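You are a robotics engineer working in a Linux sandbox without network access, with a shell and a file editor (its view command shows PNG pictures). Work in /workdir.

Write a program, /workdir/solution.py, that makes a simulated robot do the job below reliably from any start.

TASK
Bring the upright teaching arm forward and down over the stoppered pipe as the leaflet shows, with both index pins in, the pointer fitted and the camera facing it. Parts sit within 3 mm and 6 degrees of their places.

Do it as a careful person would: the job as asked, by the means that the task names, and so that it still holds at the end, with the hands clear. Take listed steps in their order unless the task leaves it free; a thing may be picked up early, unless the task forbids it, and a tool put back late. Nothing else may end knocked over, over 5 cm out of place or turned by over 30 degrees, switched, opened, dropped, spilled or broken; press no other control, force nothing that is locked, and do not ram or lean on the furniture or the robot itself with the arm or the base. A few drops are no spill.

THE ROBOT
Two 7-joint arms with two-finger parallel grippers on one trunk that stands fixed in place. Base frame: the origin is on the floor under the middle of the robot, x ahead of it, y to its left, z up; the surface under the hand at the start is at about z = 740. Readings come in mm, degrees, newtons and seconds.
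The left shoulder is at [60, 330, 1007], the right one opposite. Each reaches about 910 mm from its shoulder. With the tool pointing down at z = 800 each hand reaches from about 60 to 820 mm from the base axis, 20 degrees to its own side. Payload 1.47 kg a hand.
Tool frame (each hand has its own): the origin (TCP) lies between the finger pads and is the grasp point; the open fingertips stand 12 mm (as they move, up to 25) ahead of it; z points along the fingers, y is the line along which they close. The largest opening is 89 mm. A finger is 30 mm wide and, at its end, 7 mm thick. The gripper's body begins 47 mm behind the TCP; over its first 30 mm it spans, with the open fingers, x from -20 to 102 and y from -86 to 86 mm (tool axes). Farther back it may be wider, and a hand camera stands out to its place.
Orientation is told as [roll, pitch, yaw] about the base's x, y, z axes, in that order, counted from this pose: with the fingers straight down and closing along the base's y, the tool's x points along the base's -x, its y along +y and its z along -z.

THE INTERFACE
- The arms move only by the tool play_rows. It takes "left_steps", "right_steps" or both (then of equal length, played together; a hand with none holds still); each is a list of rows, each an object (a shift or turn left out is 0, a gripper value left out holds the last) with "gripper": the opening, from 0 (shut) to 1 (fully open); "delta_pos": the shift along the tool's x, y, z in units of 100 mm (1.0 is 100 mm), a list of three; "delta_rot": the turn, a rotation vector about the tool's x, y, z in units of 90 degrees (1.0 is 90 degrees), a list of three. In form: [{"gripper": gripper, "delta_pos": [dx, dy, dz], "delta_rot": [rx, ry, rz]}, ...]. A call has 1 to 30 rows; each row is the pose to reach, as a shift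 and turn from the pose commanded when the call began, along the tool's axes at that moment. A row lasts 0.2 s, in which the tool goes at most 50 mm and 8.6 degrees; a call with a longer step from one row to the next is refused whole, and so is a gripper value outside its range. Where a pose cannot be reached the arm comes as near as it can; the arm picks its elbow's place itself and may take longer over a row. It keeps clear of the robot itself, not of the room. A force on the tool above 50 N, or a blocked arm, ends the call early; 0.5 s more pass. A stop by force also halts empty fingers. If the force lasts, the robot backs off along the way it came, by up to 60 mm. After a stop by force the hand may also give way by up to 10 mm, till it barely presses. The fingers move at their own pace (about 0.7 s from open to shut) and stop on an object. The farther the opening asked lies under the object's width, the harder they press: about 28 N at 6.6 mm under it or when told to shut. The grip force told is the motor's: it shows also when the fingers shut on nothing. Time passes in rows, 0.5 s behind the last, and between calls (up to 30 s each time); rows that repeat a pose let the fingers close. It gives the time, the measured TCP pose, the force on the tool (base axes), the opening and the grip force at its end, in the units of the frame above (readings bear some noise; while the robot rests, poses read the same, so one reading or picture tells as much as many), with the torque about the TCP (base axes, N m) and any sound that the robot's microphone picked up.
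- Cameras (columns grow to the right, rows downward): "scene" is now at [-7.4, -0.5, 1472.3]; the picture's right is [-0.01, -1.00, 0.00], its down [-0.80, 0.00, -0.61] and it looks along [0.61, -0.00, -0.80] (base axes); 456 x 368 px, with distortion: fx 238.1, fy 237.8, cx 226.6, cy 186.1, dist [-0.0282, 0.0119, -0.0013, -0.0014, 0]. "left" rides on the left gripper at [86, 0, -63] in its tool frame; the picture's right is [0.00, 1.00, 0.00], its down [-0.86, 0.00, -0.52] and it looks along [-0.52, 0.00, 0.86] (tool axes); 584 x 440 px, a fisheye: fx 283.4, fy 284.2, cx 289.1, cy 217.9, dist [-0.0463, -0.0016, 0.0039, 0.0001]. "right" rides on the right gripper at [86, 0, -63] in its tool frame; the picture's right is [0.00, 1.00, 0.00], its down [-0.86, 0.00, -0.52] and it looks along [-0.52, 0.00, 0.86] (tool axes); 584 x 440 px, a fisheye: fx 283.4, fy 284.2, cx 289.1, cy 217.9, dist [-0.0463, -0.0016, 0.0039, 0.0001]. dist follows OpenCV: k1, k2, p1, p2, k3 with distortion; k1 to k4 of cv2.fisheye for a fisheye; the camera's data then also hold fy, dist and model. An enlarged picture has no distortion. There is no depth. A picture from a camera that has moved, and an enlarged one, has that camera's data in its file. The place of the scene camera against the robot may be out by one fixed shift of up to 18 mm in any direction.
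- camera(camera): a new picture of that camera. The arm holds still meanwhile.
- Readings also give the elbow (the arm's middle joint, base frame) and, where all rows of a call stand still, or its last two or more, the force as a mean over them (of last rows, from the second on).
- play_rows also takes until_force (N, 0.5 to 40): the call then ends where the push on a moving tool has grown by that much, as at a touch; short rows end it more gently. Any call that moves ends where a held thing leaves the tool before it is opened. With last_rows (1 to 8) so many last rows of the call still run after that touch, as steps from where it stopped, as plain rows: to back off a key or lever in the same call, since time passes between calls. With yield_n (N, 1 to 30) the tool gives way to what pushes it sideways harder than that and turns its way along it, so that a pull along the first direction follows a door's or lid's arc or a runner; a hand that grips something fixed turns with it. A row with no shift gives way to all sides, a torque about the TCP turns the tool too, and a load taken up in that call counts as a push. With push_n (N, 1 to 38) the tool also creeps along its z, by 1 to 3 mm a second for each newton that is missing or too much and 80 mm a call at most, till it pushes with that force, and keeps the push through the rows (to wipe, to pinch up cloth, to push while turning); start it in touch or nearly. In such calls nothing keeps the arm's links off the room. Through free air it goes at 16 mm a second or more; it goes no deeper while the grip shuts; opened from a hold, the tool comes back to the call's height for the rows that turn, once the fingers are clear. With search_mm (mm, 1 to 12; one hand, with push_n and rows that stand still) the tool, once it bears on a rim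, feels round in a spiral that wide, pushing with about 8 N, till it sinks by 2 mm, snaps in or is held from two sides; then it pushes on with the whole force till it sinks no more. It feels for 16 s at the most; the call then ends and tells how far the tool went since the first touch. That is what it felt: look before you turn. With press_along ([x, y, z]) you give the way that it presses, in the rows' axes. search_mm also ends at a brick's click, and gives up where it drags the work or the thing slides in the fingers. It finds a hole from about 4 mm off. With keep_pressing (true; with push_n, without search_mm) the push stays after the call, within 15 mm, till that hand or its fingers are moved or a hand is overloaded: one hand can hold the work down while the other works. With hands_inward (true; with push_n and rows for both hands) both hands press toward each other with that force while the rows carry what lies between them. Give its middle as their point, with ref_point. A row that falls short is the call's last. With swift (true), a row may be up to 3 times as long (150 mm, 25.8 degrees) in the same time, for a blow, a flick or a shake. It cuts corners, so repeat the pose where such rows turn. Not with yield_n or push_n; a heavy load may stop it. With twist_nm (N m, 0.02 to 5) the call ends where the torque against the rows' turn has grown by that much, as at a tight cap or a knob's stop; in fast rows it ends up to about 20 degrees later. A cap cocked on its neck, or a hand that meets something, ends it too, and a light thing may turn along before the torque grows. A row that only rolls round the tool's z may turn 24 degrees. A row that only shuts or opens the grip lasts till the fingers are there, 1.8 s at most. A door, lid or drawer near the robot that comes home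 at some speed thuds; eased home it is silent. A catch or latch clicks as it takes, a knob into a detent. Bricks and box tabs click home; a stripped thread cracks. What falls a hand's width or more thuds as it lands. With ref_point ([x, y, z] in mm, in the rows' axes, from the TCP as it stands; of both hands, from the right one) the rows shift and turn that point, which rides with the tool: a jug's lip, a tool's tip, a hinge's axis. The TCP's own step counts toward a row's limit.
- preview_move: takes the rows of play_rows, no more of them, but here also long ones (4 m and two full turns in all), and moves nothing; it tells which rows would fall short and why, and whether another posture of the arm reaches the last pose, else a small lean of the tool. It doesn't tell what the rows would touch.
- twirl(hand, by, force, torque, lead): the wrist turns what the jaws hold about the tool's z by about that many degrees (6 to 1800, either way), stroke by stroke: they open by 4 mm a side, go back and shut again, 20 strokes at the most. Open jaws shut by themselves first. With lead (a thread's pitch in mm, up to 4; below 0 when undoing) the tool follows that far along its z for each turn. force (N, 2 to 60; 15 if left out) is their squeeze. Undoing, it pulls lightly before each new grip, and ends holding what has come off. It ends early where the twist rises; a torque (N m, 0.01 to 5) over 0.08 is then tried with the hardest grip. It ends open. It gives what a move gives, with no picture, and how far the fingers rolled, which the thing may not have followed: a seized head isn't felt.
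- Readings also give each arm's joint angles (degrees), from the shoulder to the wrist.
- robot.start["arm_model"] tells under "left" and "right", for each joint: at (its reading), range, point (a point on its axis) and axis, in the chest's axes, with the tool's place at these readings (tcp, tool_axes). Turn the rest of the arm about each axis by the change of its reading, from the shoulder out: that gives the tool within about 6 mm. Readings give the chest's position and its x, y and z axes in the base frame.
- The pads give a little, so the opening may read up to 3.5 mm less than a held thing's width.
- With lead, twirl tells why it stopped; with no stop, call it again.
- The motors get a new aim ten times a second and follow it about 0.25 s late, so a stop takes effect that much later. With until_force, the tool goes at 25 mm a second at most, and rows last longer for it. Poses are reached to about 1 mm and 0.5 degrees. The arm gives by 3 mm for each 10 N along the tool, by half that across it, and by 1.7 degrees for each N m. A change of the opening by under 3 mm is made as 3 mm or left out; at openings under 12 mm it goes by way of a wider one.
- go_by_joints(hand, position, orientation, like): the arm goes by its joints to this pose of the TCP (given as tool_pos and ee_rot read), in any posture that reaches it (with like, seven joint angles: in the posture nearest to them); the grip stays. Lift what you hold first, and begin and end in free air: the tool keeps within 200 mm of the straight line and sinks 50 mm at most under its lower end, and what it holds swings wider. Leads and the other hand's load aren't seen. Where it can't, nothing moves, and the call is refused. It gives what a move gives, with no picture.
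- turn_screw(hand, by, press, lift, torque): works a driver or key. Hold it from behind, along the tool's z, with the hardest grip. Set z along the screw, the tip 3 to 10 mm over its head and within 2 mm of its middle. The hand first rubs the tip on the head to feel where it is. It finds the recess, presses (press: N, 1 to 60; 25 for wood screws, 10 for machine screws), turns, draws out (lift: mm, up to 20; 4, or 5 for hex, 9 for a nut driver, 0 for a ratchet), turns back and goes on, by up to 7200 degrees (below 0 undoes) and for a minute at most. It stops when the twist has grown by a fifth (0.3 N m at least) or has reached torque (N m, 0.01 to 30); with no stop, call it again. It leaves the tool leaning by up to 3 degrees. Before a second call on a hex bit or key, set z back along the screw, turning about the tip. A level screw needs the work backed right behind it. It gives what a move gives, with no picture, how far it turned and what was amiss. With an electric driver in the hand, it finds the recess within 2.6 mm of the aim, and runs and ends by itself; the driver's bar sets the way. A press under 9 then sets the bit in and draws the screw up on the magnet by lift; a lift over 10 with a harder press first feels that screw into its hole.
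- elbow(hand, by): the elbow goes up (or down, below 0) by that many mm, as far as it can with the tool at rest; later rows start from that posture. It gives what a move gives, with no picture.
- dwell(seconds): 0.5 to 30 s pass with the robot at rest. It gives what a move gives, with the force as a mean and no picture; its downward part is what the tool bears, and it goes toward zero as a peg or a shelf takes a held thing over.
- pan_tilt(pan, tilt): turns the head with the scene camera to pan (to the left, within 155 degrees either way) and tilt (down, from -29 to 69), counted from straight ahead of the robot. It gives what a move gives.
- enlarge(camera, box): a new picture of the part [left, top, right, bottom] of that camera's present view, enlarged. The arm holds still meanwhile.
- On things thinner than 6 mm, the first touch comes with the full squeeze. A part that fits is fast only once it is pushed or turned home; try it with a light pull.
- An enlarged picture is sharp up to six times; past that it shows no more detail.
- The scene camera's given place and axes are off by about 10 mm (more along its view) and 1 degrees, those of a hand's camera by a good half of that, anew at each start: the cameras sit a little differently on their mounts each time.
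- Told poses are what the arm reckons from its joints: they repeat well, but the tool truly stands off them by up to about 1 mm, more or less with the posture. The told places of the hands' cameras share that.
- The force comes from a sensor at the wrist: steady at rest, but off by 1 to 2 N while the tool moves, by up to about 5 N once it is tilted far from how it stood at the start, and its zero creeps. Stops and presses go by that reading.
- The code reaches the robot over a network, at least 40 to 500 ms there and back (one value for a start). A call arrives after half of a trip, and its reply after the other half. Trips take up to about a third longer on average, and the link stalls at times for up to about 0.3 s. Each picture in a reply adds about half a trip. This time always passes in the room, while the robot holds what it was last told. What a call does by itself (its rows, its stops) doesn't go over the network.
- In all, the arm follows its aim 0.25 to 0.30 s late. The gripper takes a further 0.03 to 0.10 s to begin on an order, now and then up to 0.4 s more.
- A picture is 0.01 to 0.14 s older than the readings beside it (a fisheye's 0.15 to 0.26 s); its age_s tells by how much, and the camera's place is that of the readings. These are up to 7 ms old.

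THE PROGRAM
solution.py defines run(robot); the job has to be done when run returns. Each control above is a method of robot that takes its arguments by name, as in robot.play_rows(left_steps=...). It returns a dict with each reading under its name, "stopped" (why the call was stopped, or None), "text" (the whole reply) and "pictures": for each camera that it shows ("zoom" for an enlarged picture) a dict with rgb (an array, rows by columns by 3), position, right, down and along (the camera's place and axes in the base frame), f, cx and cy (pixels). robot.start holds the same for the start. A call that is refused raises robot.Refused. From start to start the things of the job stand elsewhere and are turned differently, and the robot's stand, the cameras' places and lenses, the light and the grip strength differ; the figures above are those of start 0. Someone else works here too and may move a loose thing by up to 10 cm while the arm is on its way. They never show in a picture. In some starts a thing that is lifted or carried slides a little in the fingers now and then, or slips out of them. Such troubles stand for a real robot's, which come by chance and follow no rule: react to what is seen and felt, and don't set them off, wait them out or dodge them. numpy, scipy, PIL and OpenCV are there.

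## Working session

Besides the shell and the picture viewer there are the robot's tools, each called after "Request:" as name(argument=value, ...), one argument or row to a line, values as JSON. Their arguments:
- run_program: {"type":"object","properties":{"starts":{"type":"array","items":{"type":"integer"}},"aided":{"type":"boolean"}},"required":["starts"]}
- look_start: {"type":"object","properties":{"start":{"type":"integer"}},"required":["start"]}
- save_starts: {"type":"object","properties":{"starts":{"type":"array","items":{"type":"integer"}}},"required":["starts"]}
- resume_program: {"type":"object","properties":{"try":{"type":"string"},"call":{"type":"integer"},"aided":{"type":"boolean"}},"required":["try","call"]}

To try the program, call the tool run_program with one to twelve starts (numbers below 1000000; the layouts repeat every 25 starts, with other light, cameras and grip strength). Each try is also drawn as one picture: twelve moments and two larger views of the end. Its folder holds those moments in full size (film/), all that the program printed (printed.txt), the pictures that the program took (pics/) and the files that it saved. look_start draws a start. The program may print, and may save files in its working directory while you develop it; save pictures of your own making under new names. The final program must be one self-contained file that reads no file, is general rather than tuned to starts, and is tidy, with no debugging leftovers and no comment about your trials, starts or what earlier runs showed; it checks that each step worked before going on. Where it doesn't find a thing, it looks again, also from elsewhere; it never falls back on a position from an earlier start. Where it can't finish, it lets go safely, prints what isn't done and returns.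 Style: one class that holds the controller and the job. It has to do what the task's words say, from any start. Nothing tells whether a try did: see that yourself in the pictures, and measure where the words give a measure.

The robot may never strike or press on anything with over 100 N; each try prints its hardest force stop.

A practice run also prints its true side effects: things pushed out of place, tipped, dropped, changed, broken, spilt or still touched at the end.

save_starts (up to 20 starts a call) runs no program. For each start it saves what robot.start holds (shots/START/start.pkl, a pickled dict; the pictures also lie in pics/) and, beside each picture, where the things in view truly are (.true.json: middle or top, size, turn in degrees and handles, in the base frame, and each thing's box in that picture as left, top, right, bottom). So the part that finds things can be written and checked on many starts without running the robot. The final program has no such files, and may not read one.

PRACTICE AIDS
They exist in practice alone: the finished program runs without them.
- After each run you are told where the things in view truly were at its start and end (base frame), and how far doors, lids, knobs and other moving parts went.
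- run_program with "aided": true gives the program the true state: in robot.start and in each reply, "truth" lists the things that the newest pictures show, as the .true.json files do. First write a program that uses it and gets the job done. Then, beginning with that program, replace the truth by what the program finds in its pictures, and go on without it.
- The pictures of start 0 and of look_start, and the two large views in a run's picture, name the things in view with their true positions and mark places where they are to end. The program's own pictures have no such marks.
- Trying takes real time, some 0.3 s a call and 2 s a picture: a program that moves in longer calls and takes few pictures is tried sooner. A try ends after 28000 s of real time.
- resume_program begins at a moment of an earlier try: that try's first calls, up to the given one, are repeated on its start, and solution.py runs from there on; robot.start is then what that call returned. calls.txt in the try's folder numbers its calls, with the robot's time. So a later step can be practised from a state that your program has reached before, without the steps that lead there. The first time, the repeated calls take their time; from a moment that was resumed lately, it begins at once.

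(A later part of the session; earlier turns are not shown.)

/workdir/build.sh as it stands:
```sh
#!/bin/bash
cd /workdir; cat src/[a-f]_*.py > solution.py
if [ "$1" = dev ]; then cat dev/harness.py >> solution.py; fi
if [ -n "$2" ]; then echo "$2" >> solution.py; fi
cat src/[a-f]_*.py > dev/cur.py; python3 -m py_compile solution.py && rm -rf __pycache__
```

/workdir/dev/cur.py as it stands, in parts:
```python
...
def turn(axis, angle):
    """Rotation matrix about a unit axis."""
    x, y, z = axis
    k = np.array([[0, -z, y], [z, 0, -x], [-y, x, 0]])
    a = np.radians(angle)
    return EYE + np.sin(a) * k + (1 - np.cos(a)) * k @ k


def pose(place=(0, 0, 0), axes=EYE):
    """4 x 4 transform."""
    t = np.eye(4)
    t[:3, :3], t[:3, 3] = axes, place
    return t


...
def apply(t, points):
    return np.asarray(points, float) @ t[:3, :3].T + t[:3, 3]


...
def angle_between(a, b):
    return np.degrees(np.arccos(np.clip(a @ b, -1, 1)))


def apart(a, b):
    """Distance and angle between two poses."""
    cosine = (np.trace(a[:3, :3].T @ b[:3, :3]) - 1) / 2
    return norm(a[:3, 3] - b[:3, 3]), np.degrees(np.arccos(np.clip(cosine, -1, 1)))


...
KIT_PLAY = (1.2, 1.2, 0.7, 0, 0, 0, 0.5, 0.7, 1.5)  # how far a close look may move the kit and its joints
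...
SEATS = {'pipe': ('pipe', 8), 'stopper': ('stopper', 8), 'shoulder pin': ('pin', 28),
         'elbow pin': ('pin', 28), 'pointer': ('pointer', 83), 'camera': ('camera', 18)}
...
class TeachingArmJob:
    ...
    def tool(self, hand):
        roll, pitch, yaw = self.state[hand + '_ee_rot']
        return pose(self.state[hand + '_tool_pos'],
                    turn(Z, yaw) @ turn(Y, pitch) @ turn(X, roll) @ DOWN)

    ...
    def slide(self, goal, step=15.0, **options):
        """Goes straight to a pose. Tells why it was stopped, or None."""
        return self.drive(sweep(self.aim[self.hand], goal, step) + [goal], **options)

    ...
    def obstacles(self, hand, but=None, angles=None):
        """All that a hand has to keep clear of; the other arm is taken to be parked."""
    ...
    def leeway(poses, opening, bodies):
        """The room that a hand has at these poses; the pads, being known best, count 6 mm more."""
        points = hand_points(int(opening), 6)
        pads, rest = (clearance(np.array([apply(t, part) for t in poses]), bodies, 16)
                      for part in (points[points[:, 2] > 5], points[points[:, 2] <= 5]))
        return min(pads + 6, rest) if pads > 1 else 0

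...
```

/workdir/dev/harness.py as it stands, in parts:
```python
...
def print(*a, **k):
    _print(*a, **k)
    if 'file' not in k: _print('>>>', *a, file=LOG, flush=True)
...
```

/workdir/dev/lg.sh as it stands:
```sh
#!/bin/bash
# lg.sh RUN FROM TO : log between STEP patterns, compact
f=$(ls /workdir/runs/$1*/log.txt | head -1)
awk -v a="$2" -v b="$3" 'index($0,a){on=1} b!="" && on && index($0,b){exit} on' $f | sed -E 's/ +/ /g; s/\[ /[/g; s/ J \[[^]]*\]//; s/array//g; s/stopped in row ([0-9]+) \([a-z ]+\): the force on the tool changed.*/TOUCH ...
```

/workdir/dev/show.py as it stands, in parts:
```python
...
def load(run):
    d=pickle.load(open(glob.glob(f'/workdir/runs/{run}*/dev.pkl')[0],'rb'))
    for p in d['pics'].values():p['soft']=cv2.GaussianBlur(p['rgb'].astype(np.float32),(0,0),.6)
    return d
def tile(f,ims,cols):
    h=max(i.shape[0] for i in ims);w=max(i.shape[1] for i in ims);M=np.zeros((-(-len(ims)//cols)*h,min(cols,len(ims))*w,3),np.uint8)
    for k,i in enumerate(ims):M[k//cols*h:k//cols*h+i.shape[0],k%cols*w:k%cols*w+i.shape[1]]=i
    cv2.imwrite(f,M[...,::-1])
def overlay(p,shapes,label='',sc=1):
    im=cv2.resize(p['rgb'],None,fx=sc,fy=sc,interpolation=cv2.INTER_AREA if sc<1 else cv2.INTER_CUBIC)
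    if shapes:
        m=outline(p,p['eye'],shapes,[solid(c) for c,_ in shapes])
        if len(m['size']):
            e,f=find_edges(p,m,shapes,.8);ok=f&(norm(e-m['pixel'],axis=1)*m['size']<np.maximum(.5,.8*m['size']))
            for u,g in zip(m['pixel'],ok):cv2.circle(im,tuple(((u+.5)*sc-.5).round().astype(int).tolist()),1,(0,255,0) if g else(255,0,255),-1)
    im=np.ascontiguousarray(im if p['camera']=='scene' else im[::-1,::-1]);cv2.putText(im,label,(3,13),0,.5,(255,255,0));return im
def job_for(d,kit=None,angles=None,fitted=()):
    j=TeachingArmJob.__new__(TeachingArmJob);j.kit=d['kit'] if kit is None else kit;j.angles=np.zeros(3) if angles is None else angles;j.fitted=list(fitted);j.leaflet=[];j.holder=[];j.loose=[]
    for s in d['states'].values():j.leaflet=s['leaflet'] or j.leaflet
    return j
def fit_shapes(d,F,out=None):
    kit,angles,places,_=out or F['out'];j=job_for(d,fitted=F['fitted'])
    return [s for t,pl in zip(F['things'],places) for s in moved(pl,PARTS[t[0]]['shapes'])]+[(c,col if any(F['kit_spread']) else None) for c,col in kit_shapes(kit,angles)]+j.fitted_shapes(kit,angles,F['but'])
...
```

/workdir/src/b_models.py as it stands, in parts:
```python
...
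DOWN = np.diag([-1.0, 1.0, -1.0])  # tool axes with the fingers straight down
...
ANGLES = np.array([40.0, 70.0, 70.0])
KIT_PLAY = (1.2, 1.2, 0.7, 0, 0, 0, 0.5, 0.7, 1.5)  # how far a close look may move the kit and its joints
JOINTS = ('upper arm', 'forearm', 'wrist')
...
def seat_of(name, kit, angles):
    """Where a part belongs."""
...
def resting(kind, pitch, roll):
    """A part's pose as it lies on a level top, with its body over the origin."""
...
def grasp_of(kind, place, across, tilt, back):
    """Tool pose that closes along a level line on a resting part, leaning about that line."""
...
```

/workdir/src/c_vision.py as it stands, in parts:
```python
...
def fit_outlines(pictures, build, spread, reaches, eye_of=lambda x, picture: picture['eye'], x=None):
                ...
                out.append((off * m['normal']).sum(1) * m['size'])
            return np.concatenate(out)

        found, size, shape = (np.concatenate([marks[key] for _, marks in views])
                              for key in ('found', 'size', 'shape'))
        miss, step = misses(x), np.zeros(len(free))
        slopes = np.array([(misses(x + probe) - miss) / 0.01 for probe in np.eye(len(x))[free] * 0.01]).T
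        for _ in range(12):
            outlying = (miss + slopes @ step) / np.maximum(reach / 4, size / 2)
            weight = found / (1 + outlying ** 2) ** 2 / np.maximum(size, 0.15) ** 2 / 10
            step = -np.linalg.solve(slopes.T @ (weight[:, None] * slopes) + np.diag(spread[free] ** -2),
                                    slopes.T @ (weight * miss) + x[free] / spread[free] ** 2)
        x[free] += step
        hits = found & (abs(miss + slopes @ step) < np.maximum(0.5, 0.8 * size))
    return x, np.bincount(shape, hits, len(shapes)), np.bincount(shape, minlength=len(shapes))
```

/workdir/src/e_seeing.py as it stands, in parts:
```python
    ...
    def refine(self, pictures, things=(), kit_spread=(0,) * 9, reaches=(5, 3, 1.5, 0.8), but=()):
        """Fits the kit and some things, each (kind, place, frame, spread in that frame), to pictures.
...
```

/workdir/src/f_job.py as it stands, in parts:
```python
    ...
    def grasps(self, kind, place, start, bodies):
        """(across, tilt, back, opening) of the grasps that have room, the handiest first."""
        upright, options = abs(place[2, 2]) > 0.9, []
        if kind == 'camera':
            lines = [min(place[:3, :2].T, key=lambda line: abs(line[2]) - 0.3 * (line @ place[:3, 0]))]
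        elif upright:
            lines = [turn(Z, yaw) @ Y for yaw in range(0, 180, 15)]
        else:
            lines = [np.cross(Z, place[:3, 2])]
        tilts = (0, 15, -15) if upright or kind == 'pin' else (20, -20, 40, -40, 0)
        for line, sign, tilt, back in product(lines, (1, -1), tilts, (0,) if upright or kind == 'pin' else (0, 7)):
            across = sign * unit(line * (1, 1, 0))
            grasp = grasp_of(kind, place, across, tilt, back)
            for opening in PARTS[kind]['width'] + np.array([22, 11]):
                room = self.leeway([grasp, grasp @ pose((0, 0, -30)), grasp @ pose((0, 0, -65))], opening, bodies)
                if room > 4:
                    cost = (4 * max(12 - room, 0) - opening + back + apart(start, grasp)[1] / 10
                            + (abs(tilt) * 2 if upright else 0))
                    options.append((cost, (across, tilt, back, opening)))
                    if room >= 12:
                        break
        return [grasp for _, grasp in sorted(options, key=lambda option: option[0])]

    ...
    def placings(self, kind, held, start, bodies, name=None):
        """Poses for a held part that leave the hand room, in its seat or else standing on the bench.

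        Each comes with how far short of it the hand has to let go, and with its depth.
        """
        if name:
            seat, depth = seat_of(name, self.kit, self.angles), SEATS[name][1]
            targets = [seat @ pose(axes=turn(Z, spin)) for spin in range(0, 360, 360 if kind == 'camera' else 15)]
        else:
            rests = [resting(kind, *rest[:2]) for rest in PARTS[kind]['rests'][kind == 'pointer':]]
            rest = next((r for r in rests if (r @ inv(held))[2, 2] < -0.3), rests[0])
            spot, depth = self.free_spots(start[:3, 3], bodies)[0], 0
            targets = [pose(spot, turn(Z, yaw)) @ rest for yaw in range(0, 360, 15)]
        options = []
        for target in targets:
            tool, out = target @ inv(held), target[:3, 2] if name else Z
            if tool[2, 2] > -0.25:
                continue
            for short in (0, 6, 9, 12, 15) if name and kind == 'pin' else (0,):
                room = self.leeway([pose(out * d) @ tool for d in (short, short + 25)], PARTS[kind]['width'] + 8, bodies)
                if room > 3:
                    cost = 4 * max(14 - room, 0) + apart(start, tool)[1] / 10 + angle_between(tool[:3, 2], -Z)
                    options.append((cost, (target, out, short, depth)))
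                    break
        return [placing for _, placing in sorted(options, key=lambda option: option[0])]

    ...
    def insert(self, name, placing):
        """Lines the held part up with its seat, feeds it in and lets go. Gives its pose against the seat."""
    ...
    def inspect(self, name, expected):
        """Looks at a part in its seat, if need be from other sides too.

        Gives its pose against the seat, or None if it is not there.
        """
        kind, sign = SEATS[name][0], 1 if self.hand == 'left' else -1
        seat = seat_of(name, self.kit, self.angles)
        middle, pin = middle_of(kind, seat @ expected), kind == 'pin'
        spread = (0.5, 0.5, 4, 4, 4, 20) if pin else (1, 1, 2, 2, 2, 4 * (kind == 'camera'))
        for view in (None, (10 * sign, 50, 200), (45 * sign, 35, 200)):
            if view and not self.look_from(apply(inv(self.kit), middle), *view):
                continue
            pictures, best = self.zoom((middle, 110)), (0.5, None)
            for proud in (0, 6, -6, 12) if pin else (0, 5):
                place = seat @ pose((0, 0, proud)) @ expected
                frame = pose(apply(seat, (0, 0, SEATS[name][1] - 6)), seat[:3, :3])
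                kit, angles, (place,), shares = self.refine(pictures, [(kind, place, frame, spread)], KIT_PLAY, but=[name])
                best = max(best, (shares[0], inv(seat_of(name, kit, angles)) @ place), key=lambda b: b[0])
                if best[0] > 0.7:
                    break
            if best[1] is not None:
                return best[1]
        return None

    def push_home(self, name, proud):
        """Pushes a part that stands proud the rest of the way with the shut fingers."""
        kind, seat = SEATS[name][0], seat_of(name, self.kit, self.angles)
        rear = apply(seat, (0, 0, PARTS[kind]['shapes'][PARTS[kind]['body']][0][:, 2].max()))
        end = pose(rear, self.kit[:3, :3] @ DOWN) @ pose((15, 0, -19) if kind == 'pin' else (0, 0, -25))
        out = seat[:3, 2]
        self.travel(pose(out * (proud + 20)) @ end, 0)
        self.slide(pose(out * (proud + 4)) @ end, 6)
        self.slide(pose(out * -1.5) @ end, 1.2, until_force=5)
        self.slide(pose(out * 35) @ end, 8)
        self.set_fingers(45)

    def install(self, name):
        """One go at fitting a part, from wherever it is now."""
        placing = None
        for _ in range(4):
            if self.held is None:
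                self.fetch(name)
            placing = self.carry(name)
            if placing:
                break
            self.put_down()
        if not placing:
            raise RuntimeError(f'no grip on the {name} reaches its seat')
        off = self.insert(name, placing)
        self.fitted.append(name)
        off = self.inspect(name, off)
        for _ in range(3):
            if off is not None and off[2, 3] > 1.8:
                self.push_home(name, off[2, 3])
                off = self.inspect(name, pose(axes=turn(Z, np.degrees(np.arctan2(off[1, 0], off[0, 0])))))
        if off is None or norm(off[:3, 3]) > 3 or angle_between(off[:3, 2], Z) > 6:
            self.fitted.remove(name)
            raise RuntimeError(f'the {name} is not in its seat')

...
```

```bash
cd /workdir; dev/lg.sh 015 "STEP" "" | grep -v 'pl . 1 ' | tail -n +14 | head -130
```

```text
 fit4 sight [170] ['pin', ([-0. , 0. , -0. , 0.4, -0.1, 0.1])] kit [0.6 -0.3 0.5] [40.4 70.9 69.3] share [50.9 55.8]
 #171 t384 pl l 2 [565.9 69.8 916.1] [-26. -13. 6.] F [0.1 -0.3 -0.9] op 18.7 
 #172 t386 pl l 4 [571.6 70.2 916. ] [-26. -13. 6.] F [0. -0.2 -0.9] op 18.7 
 #173 t388 pl l 12 {uf4} [587. 70.4 915.8] [-26. -13. 6.] F [-0.2 -0.5 -1.3] op 18.7 
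 #175 t391 pl l 4 [567.2 70.5 916.4] [-26. -13. 6.] F [0.1 -0.3 -0.6] op 27.5 
 #176 t392 pl l 3 [538. 70.6 916.1] [-26. -13. 6.] F [0.4 -0.7 -0.6] op 27.5 
 fit5 inspect [177] ['pin', ([0.1, -0. , 2.5, 3. , 2.8, -21.1])] kit [0.6 -0.3 0.6] [40.4 71. 69.2] share [57.1 51.6]
 fit6 inspect [177] ['pin', ([0. , -0. , 0.6, 1.2, 0.7, -20.9])] kit [0.6 -0.3 0.6] [40.4 71. 69.2] share [56.6 51.6]
 fit7 inspect [177] ['pin', ([0. , 0. , -0.1, 0.1, -0.5, 5.8])] kit [0.6 -0.3 0.6] [40.4 71. 69.2] share [24.4 50.6]
 fit8 inspect [177] ['pin', ([-0. , 0. , -0.7, -1.1, -1. , -4.4])] kit [0.6 -0.3 0.6] [40.4 71. 69.2] share [34.6 51.6]
 inspect elbow pin [-0.1 -0.9 18.8 3.7 1.2 23.8] TRUE [([617.0, 60.0, 892.0], -90.0, 96), ([600.0, 141.0, 845.0], -91.0, 91)] [40.7, 70.9, 68.9]
 #178 t394 pl l 6 [550.8 60.3 915.2] [0. 0. 0.] F [-0.3 -0.1 0.2] op 0.0 
 #179 t396 pl l 4 [566.7 61.1 915. ] [0. 0. 0.] F [-0.3 -0.1 0.3] op 0.0 
 #180 t398 pl l 21 {uf5} [574.7 60.4 915.4] [0. 0. 0.] F [-0.6 -0.1 0.4] op 0.0 TOUCH10
 #181 t400 pl l 4 [554.8 61.6 914.8] [0. 0. 0.] F [-0.2 -0.2 0.2] op 0.0 
 fit9 inspect [183] ['pin', ([0.1, 0. , -0. , -0.9, 1.5, -3.1])] kit [1. -0.6 0.4] [40.3 70.7 69.4] share [35.7 41.6]
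 fit10 inspect [183] ['pin', ([0. , 0. , -0.1, -0.5, 1.5, 2.8])] kit [1. -0.7 0.4] [40.3 70.7 69.4] share [26.7 41.1]
 fit11 inspect [183] ['pin', ([0. , 0. , -0.1, -0.7, 1.1, 2.8])] kit [1. -0.7 0.4] [40.3 70.7 69.4] share [5. 40.8]
 fit12 inspect [183] ['pin', ([0.1, -0. , 4.2, 2.9, 3.4, -0.3])] kit [0.9 -0.6 0.4] [40.3 70.7 69.4] share [70.9 42.6]
 inspect elbow pin [-0.7 -0.3 17.1 3.6 2.8 23.3] TRUE [([618.0, 60.0, 893.0], -89.0, 96), ([600.0, 141.0, 845.0], -91.0, 91)] [40.8, 71.0, 68.9]
 #184 t403 pl l 3 [552.5 61.4 914.5] [0. 0. 0.] F [-0.2 -0.2 0.2] op 0.0 
 #185 t404 go l 0 [552.5 61.4 914.5] [0. 0. 0.] F [-0.3 -0.4 0.1] op 0.0 
 #186 t405 pl l 4 [568.6 61.1 914.8] [-0. 0. 0.] F [-0.2 -0.4 0.5] op 0.0 
 #187 t408 pl l 20 {uf5} [575.9 60.4 915.5] [0. 0. 0.] F [-1. -0.1 0.3] op 0.0 TOUCH10
 #188 t409 pl l 4 [554.6 61.2 914.4] [0. 0. 0.] F [-0.2 -0.1 0.1] op 0.0 
 fit13 inspect [190] ['pin', ([0. , 0. , 0. , -0.6, 1.7, -1. ])] kit [1. -0.4 0.4] [40.4 70.8 69.4] share [29.5 43.4]
 fit14 inspect [190] ['pin', ([0.1, 0. , 0.3, -0. , 1.7, 1. ])] kit [1. -0.5 0.5] [40.3 70.8 69.4] share [28. 50.]
 fit15 inspect [190] ['pin', ([0.1, 0. , -0.1, -0.6, 1.5, 2.1])] kit [1. -0.4 0.4] [40.4 70.8 69.4] share [11.9 43.1]
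 fit16 inspect [190] ['pin', ([0.2, -0. , 3.1, 2.4, 3.2, -0.5])] kit [0.9 -0.5 0.6] [40.2 70.8 69.4] share [75.9 50.3]
 inspect elbow pin [-0.3 -0.5 16. 3. 2.6 22.7] TRUE [([619.0, 59.0, 893.0], -88.0, 95), ([600.0, 141.0, 845.0], -91.0, 91)] [40.8, 71.0, 68.9]
 #191 t412 pl l 3 [553.7 61.3 914.4] [0. 0. 0.] F [0. -0.2 0. ] op 0.0 
 #192 t413 go l 0 [553.7 61.3 914.4] [0. 0. 0.] F [-0.2 -0.2 0. ] op 0.0 
 #193 t414 pl l 4 [569.4 60.9 914.9] [0. 0. 0.] F [0. -0.4 0.1] op 0.0 
 #194 t416 pl l 19 {uf5} [576.1 60.3 915.3] [0. 0. 0.] F [-1. 0.1 0.5] op 0.0 TOUCH9
 #195 t418 pl l 4 [554.8 61.6 914.1] [0. 0. 0.] F [-0.2 -0.2 0.1] op 0.0 
 fit17 inspect [197] ['pin', ([0.1, 0.1, -0.6, -0.8, 2.4, 0. ])] kit [1. -0.5 0.3] [40.4 70.6 69.5] share [34.9 36.2]
 fit18 inspect [197] ['pin', ([0.1, 0. , -0.1, -0.5, 2.3, 5.4])] kit [1.1 -0.6 0.3] [40.4 70.7 69.5] share [25.5 39.9]
 fit19 inspect [197] ['pin', ([0.1, -0. , 1.9, -0.2, 2.8, -0.3])] kit [1. -0.5 0.3] [40.4 70.6 69.5] share [27.5 35.9]
 fit20 inspect [197] ['pin', ([0.2, 0. , 2.8, 1.8, 3.6, -0.8])] kit [1. -0.5 0.4] [40.3 70.7 69.4] share [72.7 40.1]
 inspect elbow pin [-0.7 -0.3 15.9 2.5 3.1 21.9] TRUE [([619.0, 59.0, 893.0], -88.0, 95), ([600.0, 141.0, 845.0], -91.0, 91)] [40.9, 71.0, 68.9]
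>>> Trying again: the elbow pin is not in its seat.
 #199 t422 pl l 9 [356.5 214.3 1036.3] [-0. 11. 5.] F [-0.4 -0.2 0.3] op 88.9 
 #200 t423 go l 0 [356.4 213.9 1036.7] [-0. 11. 5.] F [-0.4 0.1 0.4] op 88.9 
 #202 t426 pl l 9 [616.6 214.5 1036.4] [-0. 11. 5.] F [-0.5 0.1 0.3] op 88.9 
 #204 t429 pl l 11 [355.7 444.2 1036.5] [-0. 11. 5.] F [0. 0.3 0.3] op 88.9 
 #206 t432 pl l 9 [615.4 444.5 1036.5] [-0. 11. 5.] F [-0.2 0. 0.1] op 88.9 
 #208 t435 pl l 11 [398.8 158.8 1036.9] [0. 11. 70.] F [-0.2 0. 0. ] op 88.9 
>>> Trying again: the pin lies out of reach.
>>> Trying again: the pin lies out of reach.
>>> Trying again: the pin lies out of reach.
>>> Trying again: the pin lies out of reach.
>>> Giving up: the pin lies out of reach. Not done: elbow pin, pointer, camera.
 #210 t439 pl l 11 [319.9 350.2 1080. ] [-0. 0. 0.] F [-0.1 -0.4 0.1] op 88.9 
 #211 t440 go l 0 [320. 349.8 1080.1] [-0. 0. 0.] F [-0.2 -0.4 0.3] op 88.9 
```

```bash
cd /workdir; python3 - <<'E'
s=open('src/f_job.py').read()
s=s.replace("(0,) if upright or kind == 'pin' else (0, 7)):","(0,) if upright else (0, 6)):")
s=s.replace("for short in (0, 6, 9, 12, 15) if","for short in (0, 3, 6, 7.5, 9) if")
s=s.replace("cost = 4 * max(14 - room, 0) + apart(start, tool)[1] / 10 + angle_between(tool[:3, 2], -Z)","cost = 4 * max(14 - room, 0) + apart(start, tool)[1] / 10 + angle_between(tool[:3, 2], -Z) + short")
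s=s.replace("""            for proud in (0, 6, -6, 12) if pin else (0, 5):
                place = seat @ pose((0, 0, proud)) @ expected
                frame = pose(apply(seat, (0, 0, SEATS[name][1] - 6)), seat[:3, :3])
                kit, angles, (place,), shares = self.refine(pictures, [(kind, place, frame, spread)], KIT_PLAY, but=[name])
""","""            for guess in [expected] + [pose((0, 0, proud), spin) for proud in ((0, 5, 10, 15) if pin else (0, 5))]:
                thing = kind, seat @ guess, seat @ pose((0, 0, SEATS[name][1] - 6)), spread
                kit, angles, (place,), shares = self.refine(pictures, [thing], KIT_PLAY, but=[name])
""")
s=s.replace("""        spread = (0.5, 0.5, 4, 4, 4, 20) if pin""","""        spin = turn(Z, np.degrees(np.arctan2(expected[1, 0], expected[0, 0])))
        spread = (0.5, 0.5, 4, 3, 3, 20) if pin""")
s=s.replace("off = self.inspect(name, pose(axes=turn(Z, np.degrees(np.arctan2(off[1, 0], off[0, 0])))))","off = self.inspect(name, off)")
s=s.replace("self.slide(pose(out * -1.5) @ end, 1.2, until_force=5)","self.slide(pose(out * -1.5) @ end, 1.2, until_force=8)")
open('src/f_job.py','w').write(s)
E
./build.sh dev "RESUME=('014',159)"
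```

```text
(no output)
```

Request:
resume_program(
  try="runs/014_start1",
  call=159,
  aided=true,
)

```text
start 1: the program ran to its end; ended at 409 s after 28 calls; force stops 0; side effects: none; picture: runs/016_start1/film.png
truly, at the start (base frame, mm): index pin middle [474.0, 78.0, 748.0], turned -52.0 degrees; index pin middle [462.0, -7.0, 748.0], turned -89.0 degrees; practice pipe middle [462.0, 191.0, 758.0], turned 160.0 degrees; pipe stopper middle [663.0, 287.0, 748.0], turned 131.0 degrees; mast camera middle [605.0, -164.0, 752.0], turned 142.0 degrees; teach pointer middle [439.0, -132.0, 797.0], turned -125.0 degrees; teaching wrist middle [627.0, 160.0, 1039.0], turned to -0.0 degrees (shut -10.0, open 95.0); tool holder middle [466.0, -151.0, 754.0], turned -125.0 degrees; teaching forearm middle [657.0, 160.0, 973.0], turned to -0.0 degrees (shut -10.0, open 95.0); teaching upper arm middle [628.0, 160.0, 896.0], turned to -0.0 degrees (shut -10.0, open 55.0)
truly, at the end (base frame, mm): index pin middle [614.0, 58.0, 891.0], turned -102.0 degrees; index pin middle [600.0, 141.0, 845.0], turned -90.0 degrees; practice pipe middle [624.0, -4.0, 770.0], turned 139.0 degrees; pipe stopper middle [624.0, -4.0, 788.0], turned 131.0 degrees; mast camera middle [605.0, -164.0, 752.0], turned 142.0 degrees; teach pointer middle [439.0, -132.0, 797.0], turned -125.0 degrees; yellow hose plug middle [468.0, -509.0, 747.0], turned 90.0 degrees; green hose plug middle [510.0, -485.0, 747.0], turned 90.0 degrees; blue hose plug middle [552.0, -509.0, 747.0], turned 90.0 degrees; tool holder middle [466.0, -151.0, 754.0], turned -125.0 degrees; teaching upper arm middle [628.0, 112.0, 879.0], turned to 40.7 degrees (shut -10.0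, open 55.0); red hose plug middle [594.0, -485.0, 747.0], turned 90.0 degrees
truly, parts that move: teaching wrist turns from -10 (shut) to 95 (open) degrees: -0 at the start, -0 to 68.9 on the way, 68.9 at the end; teaching forearm turns from -10 (shut) to 95 (open) degrees: -0 at the start, -0 to 70.9 on the way, 70.9 at the end; teaching upper arm turns from -10 (shut) to 55 (open) degrees: -0 at the start, -0 to 40.7 on the way, 40.7 at the end
Trying again: the pin slipped out of the fingers.
Trying again: the pin lies out of reach.
Trying again: the pin lies out of reach.
Trying again: the pin lies out of reach.
Trying again: the pin lies out of reach.
Giving up: the pin lies out of reach. Not done: elbow pin, pointer, camera.
real 22s, robot 409s, 187 calls
```

```bash
cd /workdir; dev/lg.sh 016 "STEP" "" | grep -v 'pl . 1 ' | head -130
```

```text
STEP install elbow pin call 159
 pick elbow pin left (([-0.5, 0.9, -0. ]), -15, 6, np.int64(40)) 0.7s
 #160 t370 pl l 7 [426.3 47.4 833.5] [-0. -15. 30.] F [0.3 -0.5 0.5] op 39.6 
 fit0 examine [161] ['pin', ([0.9, 0.4, 0. , 0. , -0. , -5.8])] share [81.8 0. ]
 examine pin (([474. , 78.9, 748.9]), ([-0.8, -0.6, -0. ]), ([-0., -0., 1.])) TRUE [([474.0, 78.0, 748.0], -52.0, 90), ([600.0, 141.0, 845.0], -90.0, 91)]
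 #162 t372 pl l 3 [436.4 48.3 814. ] [0. -15. 39.] F [0.2 -0.4 0.6] op 39.6 
 #163 t375 pl l 13 {uf6} [446. 56.2 770.7] [0. -15. 39.] F [0.2 -0.5 0.7] op 39.6 
 #166 t379 pl l 8 [445.8 56.4 825.2] [0. -15. 39.] F [-0.1 -0.4 0.1] op 18.7 
 #167 t382 pl l 9 [546.8 75. 912.4] [-40. -11. 10.] F [-0.1 0. -1.2] op 18.7 
 fit1 sight [168] ['pin', ([-0.2, -0.8, -0.1, 1.2, -1. , 0.5])] kit [0.9 -0.1 0.6] [40.4 70.9 69.3] share [75.5 76.8]
 fit2 sight [168] ['pin', ([-0.1, -0.7, -0.1, 1.1, -0.2, 0.2])] kit [0.9 -0.1 0.6] [40.4 70.9 69.3] share [69.4 76.7]
 #169 t383 pl l 3 [557.4 74.6 913.4] [-39. -11. 10.] F [-0.3 -0.5 -1.2] op 18.7 
 fit3 sight [170] ['pin', ([0.1, -0.2, -0.2, -0.6, -0.8, 0.9])] kit [0.1 -0.4 0.2] [40.3 70.3 69.2] share [83. 22.3]
 fit4 sight [170] ['pin', ([0. , -0.2, -0. , 0.2, -0.1, 0.2])] kit [0.1 -0.5 0.2] [40.3 70.3 69.3] share [78.8 22.2]
 #171 t384 pl l 2 [559.4 74.5 913.3] [-39. -11. 10.] F [0. -0.3 -1.1] op 18.7 
 #172 t386 pl l 4 [566. 75. 912.9] [-39. -11. 10.] F [0. -0.3 -1.4] op 18.7 
 #173 t388 pl l 16 {uf4} [580.6 75.1 912.9] [-39. -11. 10.] F [0.4 0.1 -0.8] op 0.0 stopped in row 11 (left hand): the held thing left the tool; the commanded pose is now the measured one 
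>>> Trying again: the pin slipped out of the fingers.
 #175 t391 pl l 10 [355.9 213.8 1036.4] [0. 11. 5.] F [-0.5 0.2 0.3] op 88.9 
 #176 t392 go l 0 [356.6 213.9 1037.1] [0. 11. 5.] F [-0.5 0. 0.1] op 88.9 
 #178 t395 pl l 9 [616.6 215.1 1036.9] [-0. 11. 5.] F [-0.6 0.1 0.2] op 88.9 
 #180 t398 pl l 11 [355.8 444. 1036.8] [0. 11. 5.] F [-0.2 0.2 0.1] op 88.9 
 #182 t400 pl l 9 [616.1 444.4 1036.6] [0. 11. 5.] F [-0.4 0. 0.3] op 88.9 
 #184 t403 pl l 11 [399.4 159.1 1036.4] [0. 11. 70.] F [-0.1 0.1 -0.1] op 88.9 
>>> Trying again: the pin lies out of reach.
>>> Trying again: the pin lies out of reach.
>>> Trying again: the pin lies out of reach.
>>> Trying again: the pin lies out of reach.
>>> Giving up: the pin lies out of reach. Not done: elbow pin, pointer, camera.
 #186 t408 pl l 11 [320. 350.3 1079.9] [0. -0. 0.] F [0.1 -0.6 0.2] op 88.9 
 #187 t409 go l 0 [320.1 350.3 1079.9] [0. 0. 0.] F [-0.3 -0.4 0. ] op 88.9 
```

```bash
cd /workdir; python3 dev/show.py 016 s.75 c4 f2 f4 015 f2 f4 f5 f20 014 f19 f21
```

```text
(no output)
```

View /workdir/m.png

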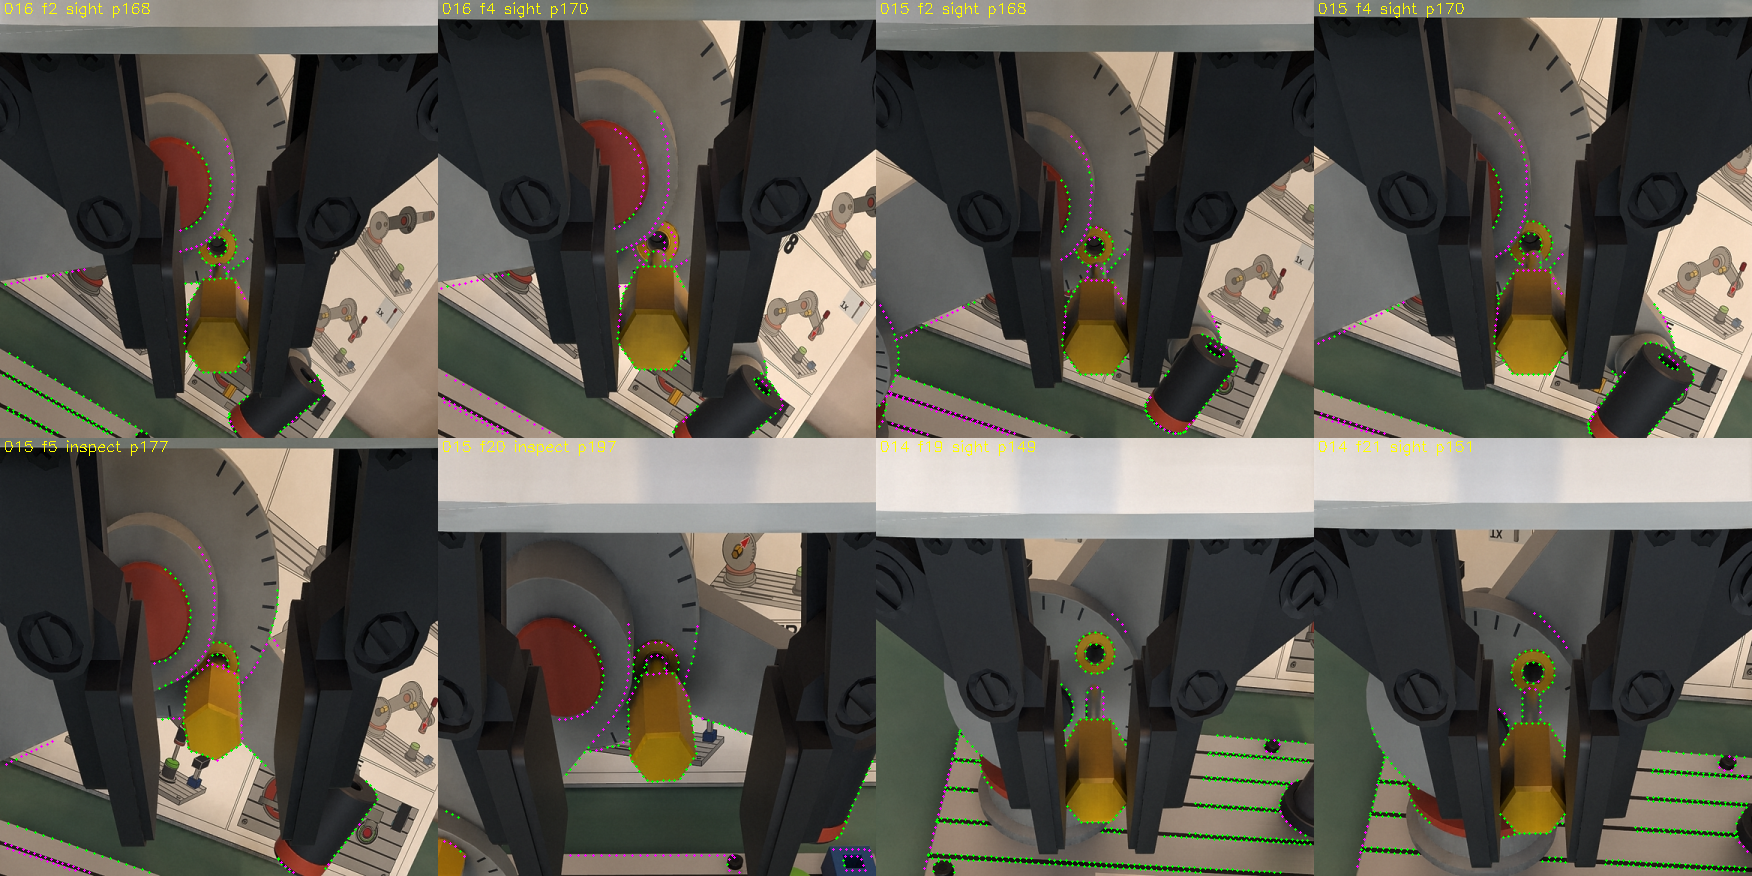

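```bash
cd /workdir; cat > /tmp/t.py <<'E'
import sys;sys.path.insert(0,'/workdir/dev')
from show import *
d=load('016');F=d['fits'][4];j=job_for(d,F['kit'],F['angles'],F['fitted']);pics=[d['pics'][n] for n in F['pics']]
print(pics[0]['age_s'],d['pics'][168]['age_s'],F['kit'][:3,3],F['angles'])
for p in (d['pics'][168],pics[0]):print((inv(p['tool'])@p['told'])[:3].T.ravel(),p['tool'][:3,3])
ims=[]
for R in ((5,),(5,3),(5,3,1.5),(5,5,3,3,1.5,.8)):
    out=j.refine(pics,F['things'],F['kit_spread'],R);print(R,(inv(j.kit)@out[0])[:3,3],out[1],out[3])
    ims.append(overlay(pics[0],fit_shapes(d,F,out),str(R),.75))
tile('/workdir/m.png',ims,4)
E
python3 /tmp/t.py
```

```text
0.197 0.204 [621.3  160.47 740.65] [40.41 70.62 69.19]
[  0.     1.    -0.    -0.86  -0.    -0.52  -0.52   0.     0.86  87.47  -1.06 -63.83] [546.8  75.  912.4]
[ -0.     1.    -0.    -0.86  -0.    -0.52  -0.52   0.     0.86  87.37  -1.11 -63.91] [557.4  74.6 913.4]
(5,) [ 0.5  -0.89  1.99] [40.5  70.92 69.2 ] [np.float64(0.7307692307692307), np.float64(0.6134969325153374)]
(5, 3) [ 0.76 -1.06  1.7 ] [40.38 70.99 69.2 ] [np.float64(0.7884615384615384), np.float64(0.6823529411764706)]
(5, 3, 1.5) [ 1.03 -1.18  1.45] [40.27 71.03 69.23] [np.float64(0.8076923076923077), np.float64(0.6526946107784432)]
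(5, 5, 3, 3, 1.5, 0.8) [ 0.06 -0.49  0.21] [40.27 70.3  69.25] [np.float64(0.7884615384615384), np.float64(0.2215568862275449)]
```

View /workdir/m.png

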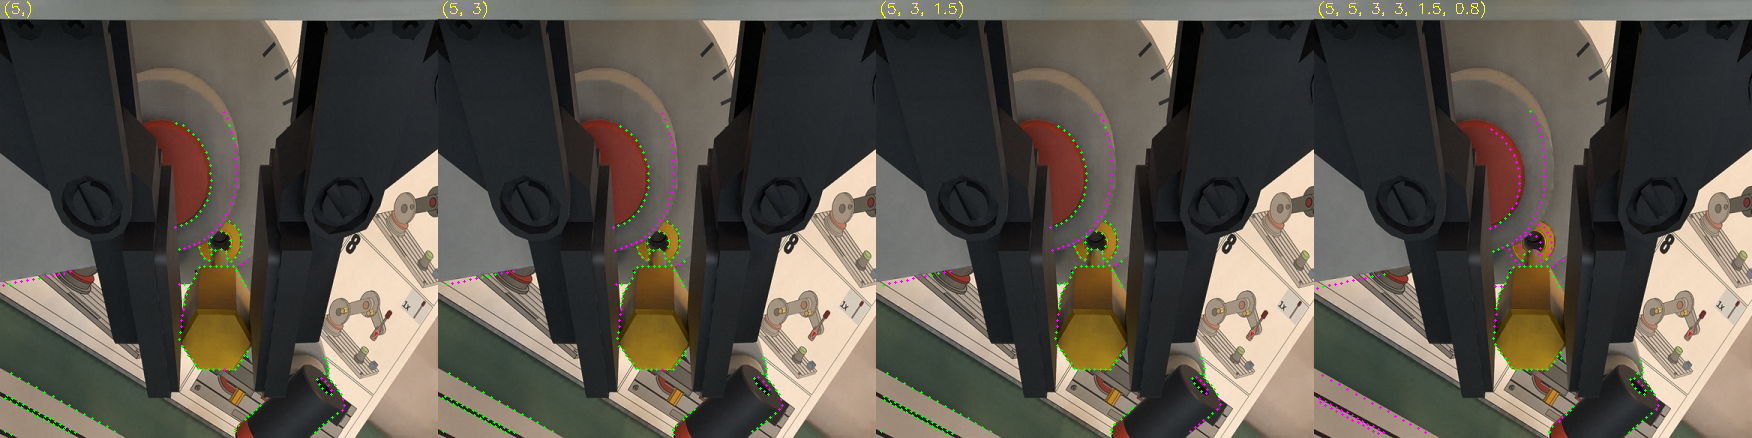

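```bash
cd /workdir; python3 - <<'E'
s=open('src/c_vision.py').read()
s=s.replace("outlying = (miss + slopes @ step) / np.maximum(reach / 4, size / 2)","outlying = (miss + slopes @ step) / np.maximum(max(reach / 4, 0.3), size / 2)")
s=s.replace("/ np.maximum(size, 0.15) ** 2 / 10","/ np.maximum(size, 0.15) ** 2 / 5")
open('src/c_vision.py','w').write(s)
s=open('src/b_models.py').read()
s=s.replace("KIT_PLAY = (1.2, 1.2, 0.7, 0, 0, 0, 0.5, 0.7, 1.5)","KIT_PLAY = (1.2, 1.2, 1.2, 0, 0, 0, 0.6, 0.8, 1.5)")
open('src/b_models.py','w').write(s)
E
./build.sh; cat > /tmp/t.py <<'E'
import sys;sys.path.insert(0,'/workdir/dev')
from show import *
d=load('016');F=d['fits'][4];j=job_for(d,F['kit'],F['angles'],F['fitted']);pics=[d['pics'][n] for n in F['pics']]
out=j.refine(pics,F['things'],KIT_PLAY);print((inv(j.kit)@out[0])[:3,3],out[1],out[3])
bodies=j.obstacles('left');place=pose((400,0,740))@resting('pin',90,0);seat=seat_of('elbow pin',j.kit,j.angles)
for tilt in (15,0,-15,-25,-35):
  for sign in (1,-1):
    across=sign*np.cross(Z,place[:3,2]);held=inv(grasp_of('pin',place,across,tilt,0))@place;R=[]
    for spin in range(0,360,15):
        tool=seat@pose(axes=turn(Z,spin))@inv(held)
        if tool[2,2]>-.25 or tool[0,0]>0:continue
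        for short in range(0,20):
            if j.leeway([pose(seat[:3,2]*short)@tool],26,bodies)>1.5:R.append((int(Rotation.from_matrix(tool[:3,:3]@DOWN).as_euler('xyz',degrees=True)[0]),short));break
    if R:print(tilt,sign,'lean fwd %.0f'%(90-angle_between(tool[:3,2],X)),'held',inv(held)[:3,3],R)
E
python3 /tmp/t.py;  python3 dev/show.py 013 s1 c3 p84 p207 p82
```

```text
[ 0.57 -0.76  1.99] [40.52 70.9  69.03] [np.float64(0.8461538461538461), np.float64(0.7125748502994012)]
15 -1 lean fwd -15 held [-0.   21.75 51.58] [(21, 16), (5, 19), (51, 18), (36, 14)]
0 -1 lean fwd -0 held [-0.   18.74 55.  ] [(20, 15), (5, 15), (-9, 15), (-24, 15), (-39, 15), (-54, 15), (65, 13), (50, 15), (35, 15)]
-15 -1 lean fwd 15 held [-0.   21.75 58.42] [(21, 17), (5, 17), (-9, 16), (-25, 15), (-40, 14), (-55, 13), (-70, 11), (66, 5), (51, 15), (36, 17)]
-25 -1 lean fwd 25 held [-0.   22.69 61.38] [(22, 18), (5, 18), (-10, 18), (-26, 15), (-42, 15), (-57, 13), (-71, 11), (67, 0), (53, 11), (38, 15)]
-35 -1 lean fwd 35 held [-0.   22.74 64.62] [(24, 15), (6, 17), (-11, 17), (-29, 17), (-45, 15), (-59, 15), (-73, 12), (69, 0), (55, 7), (40, 15)]
```

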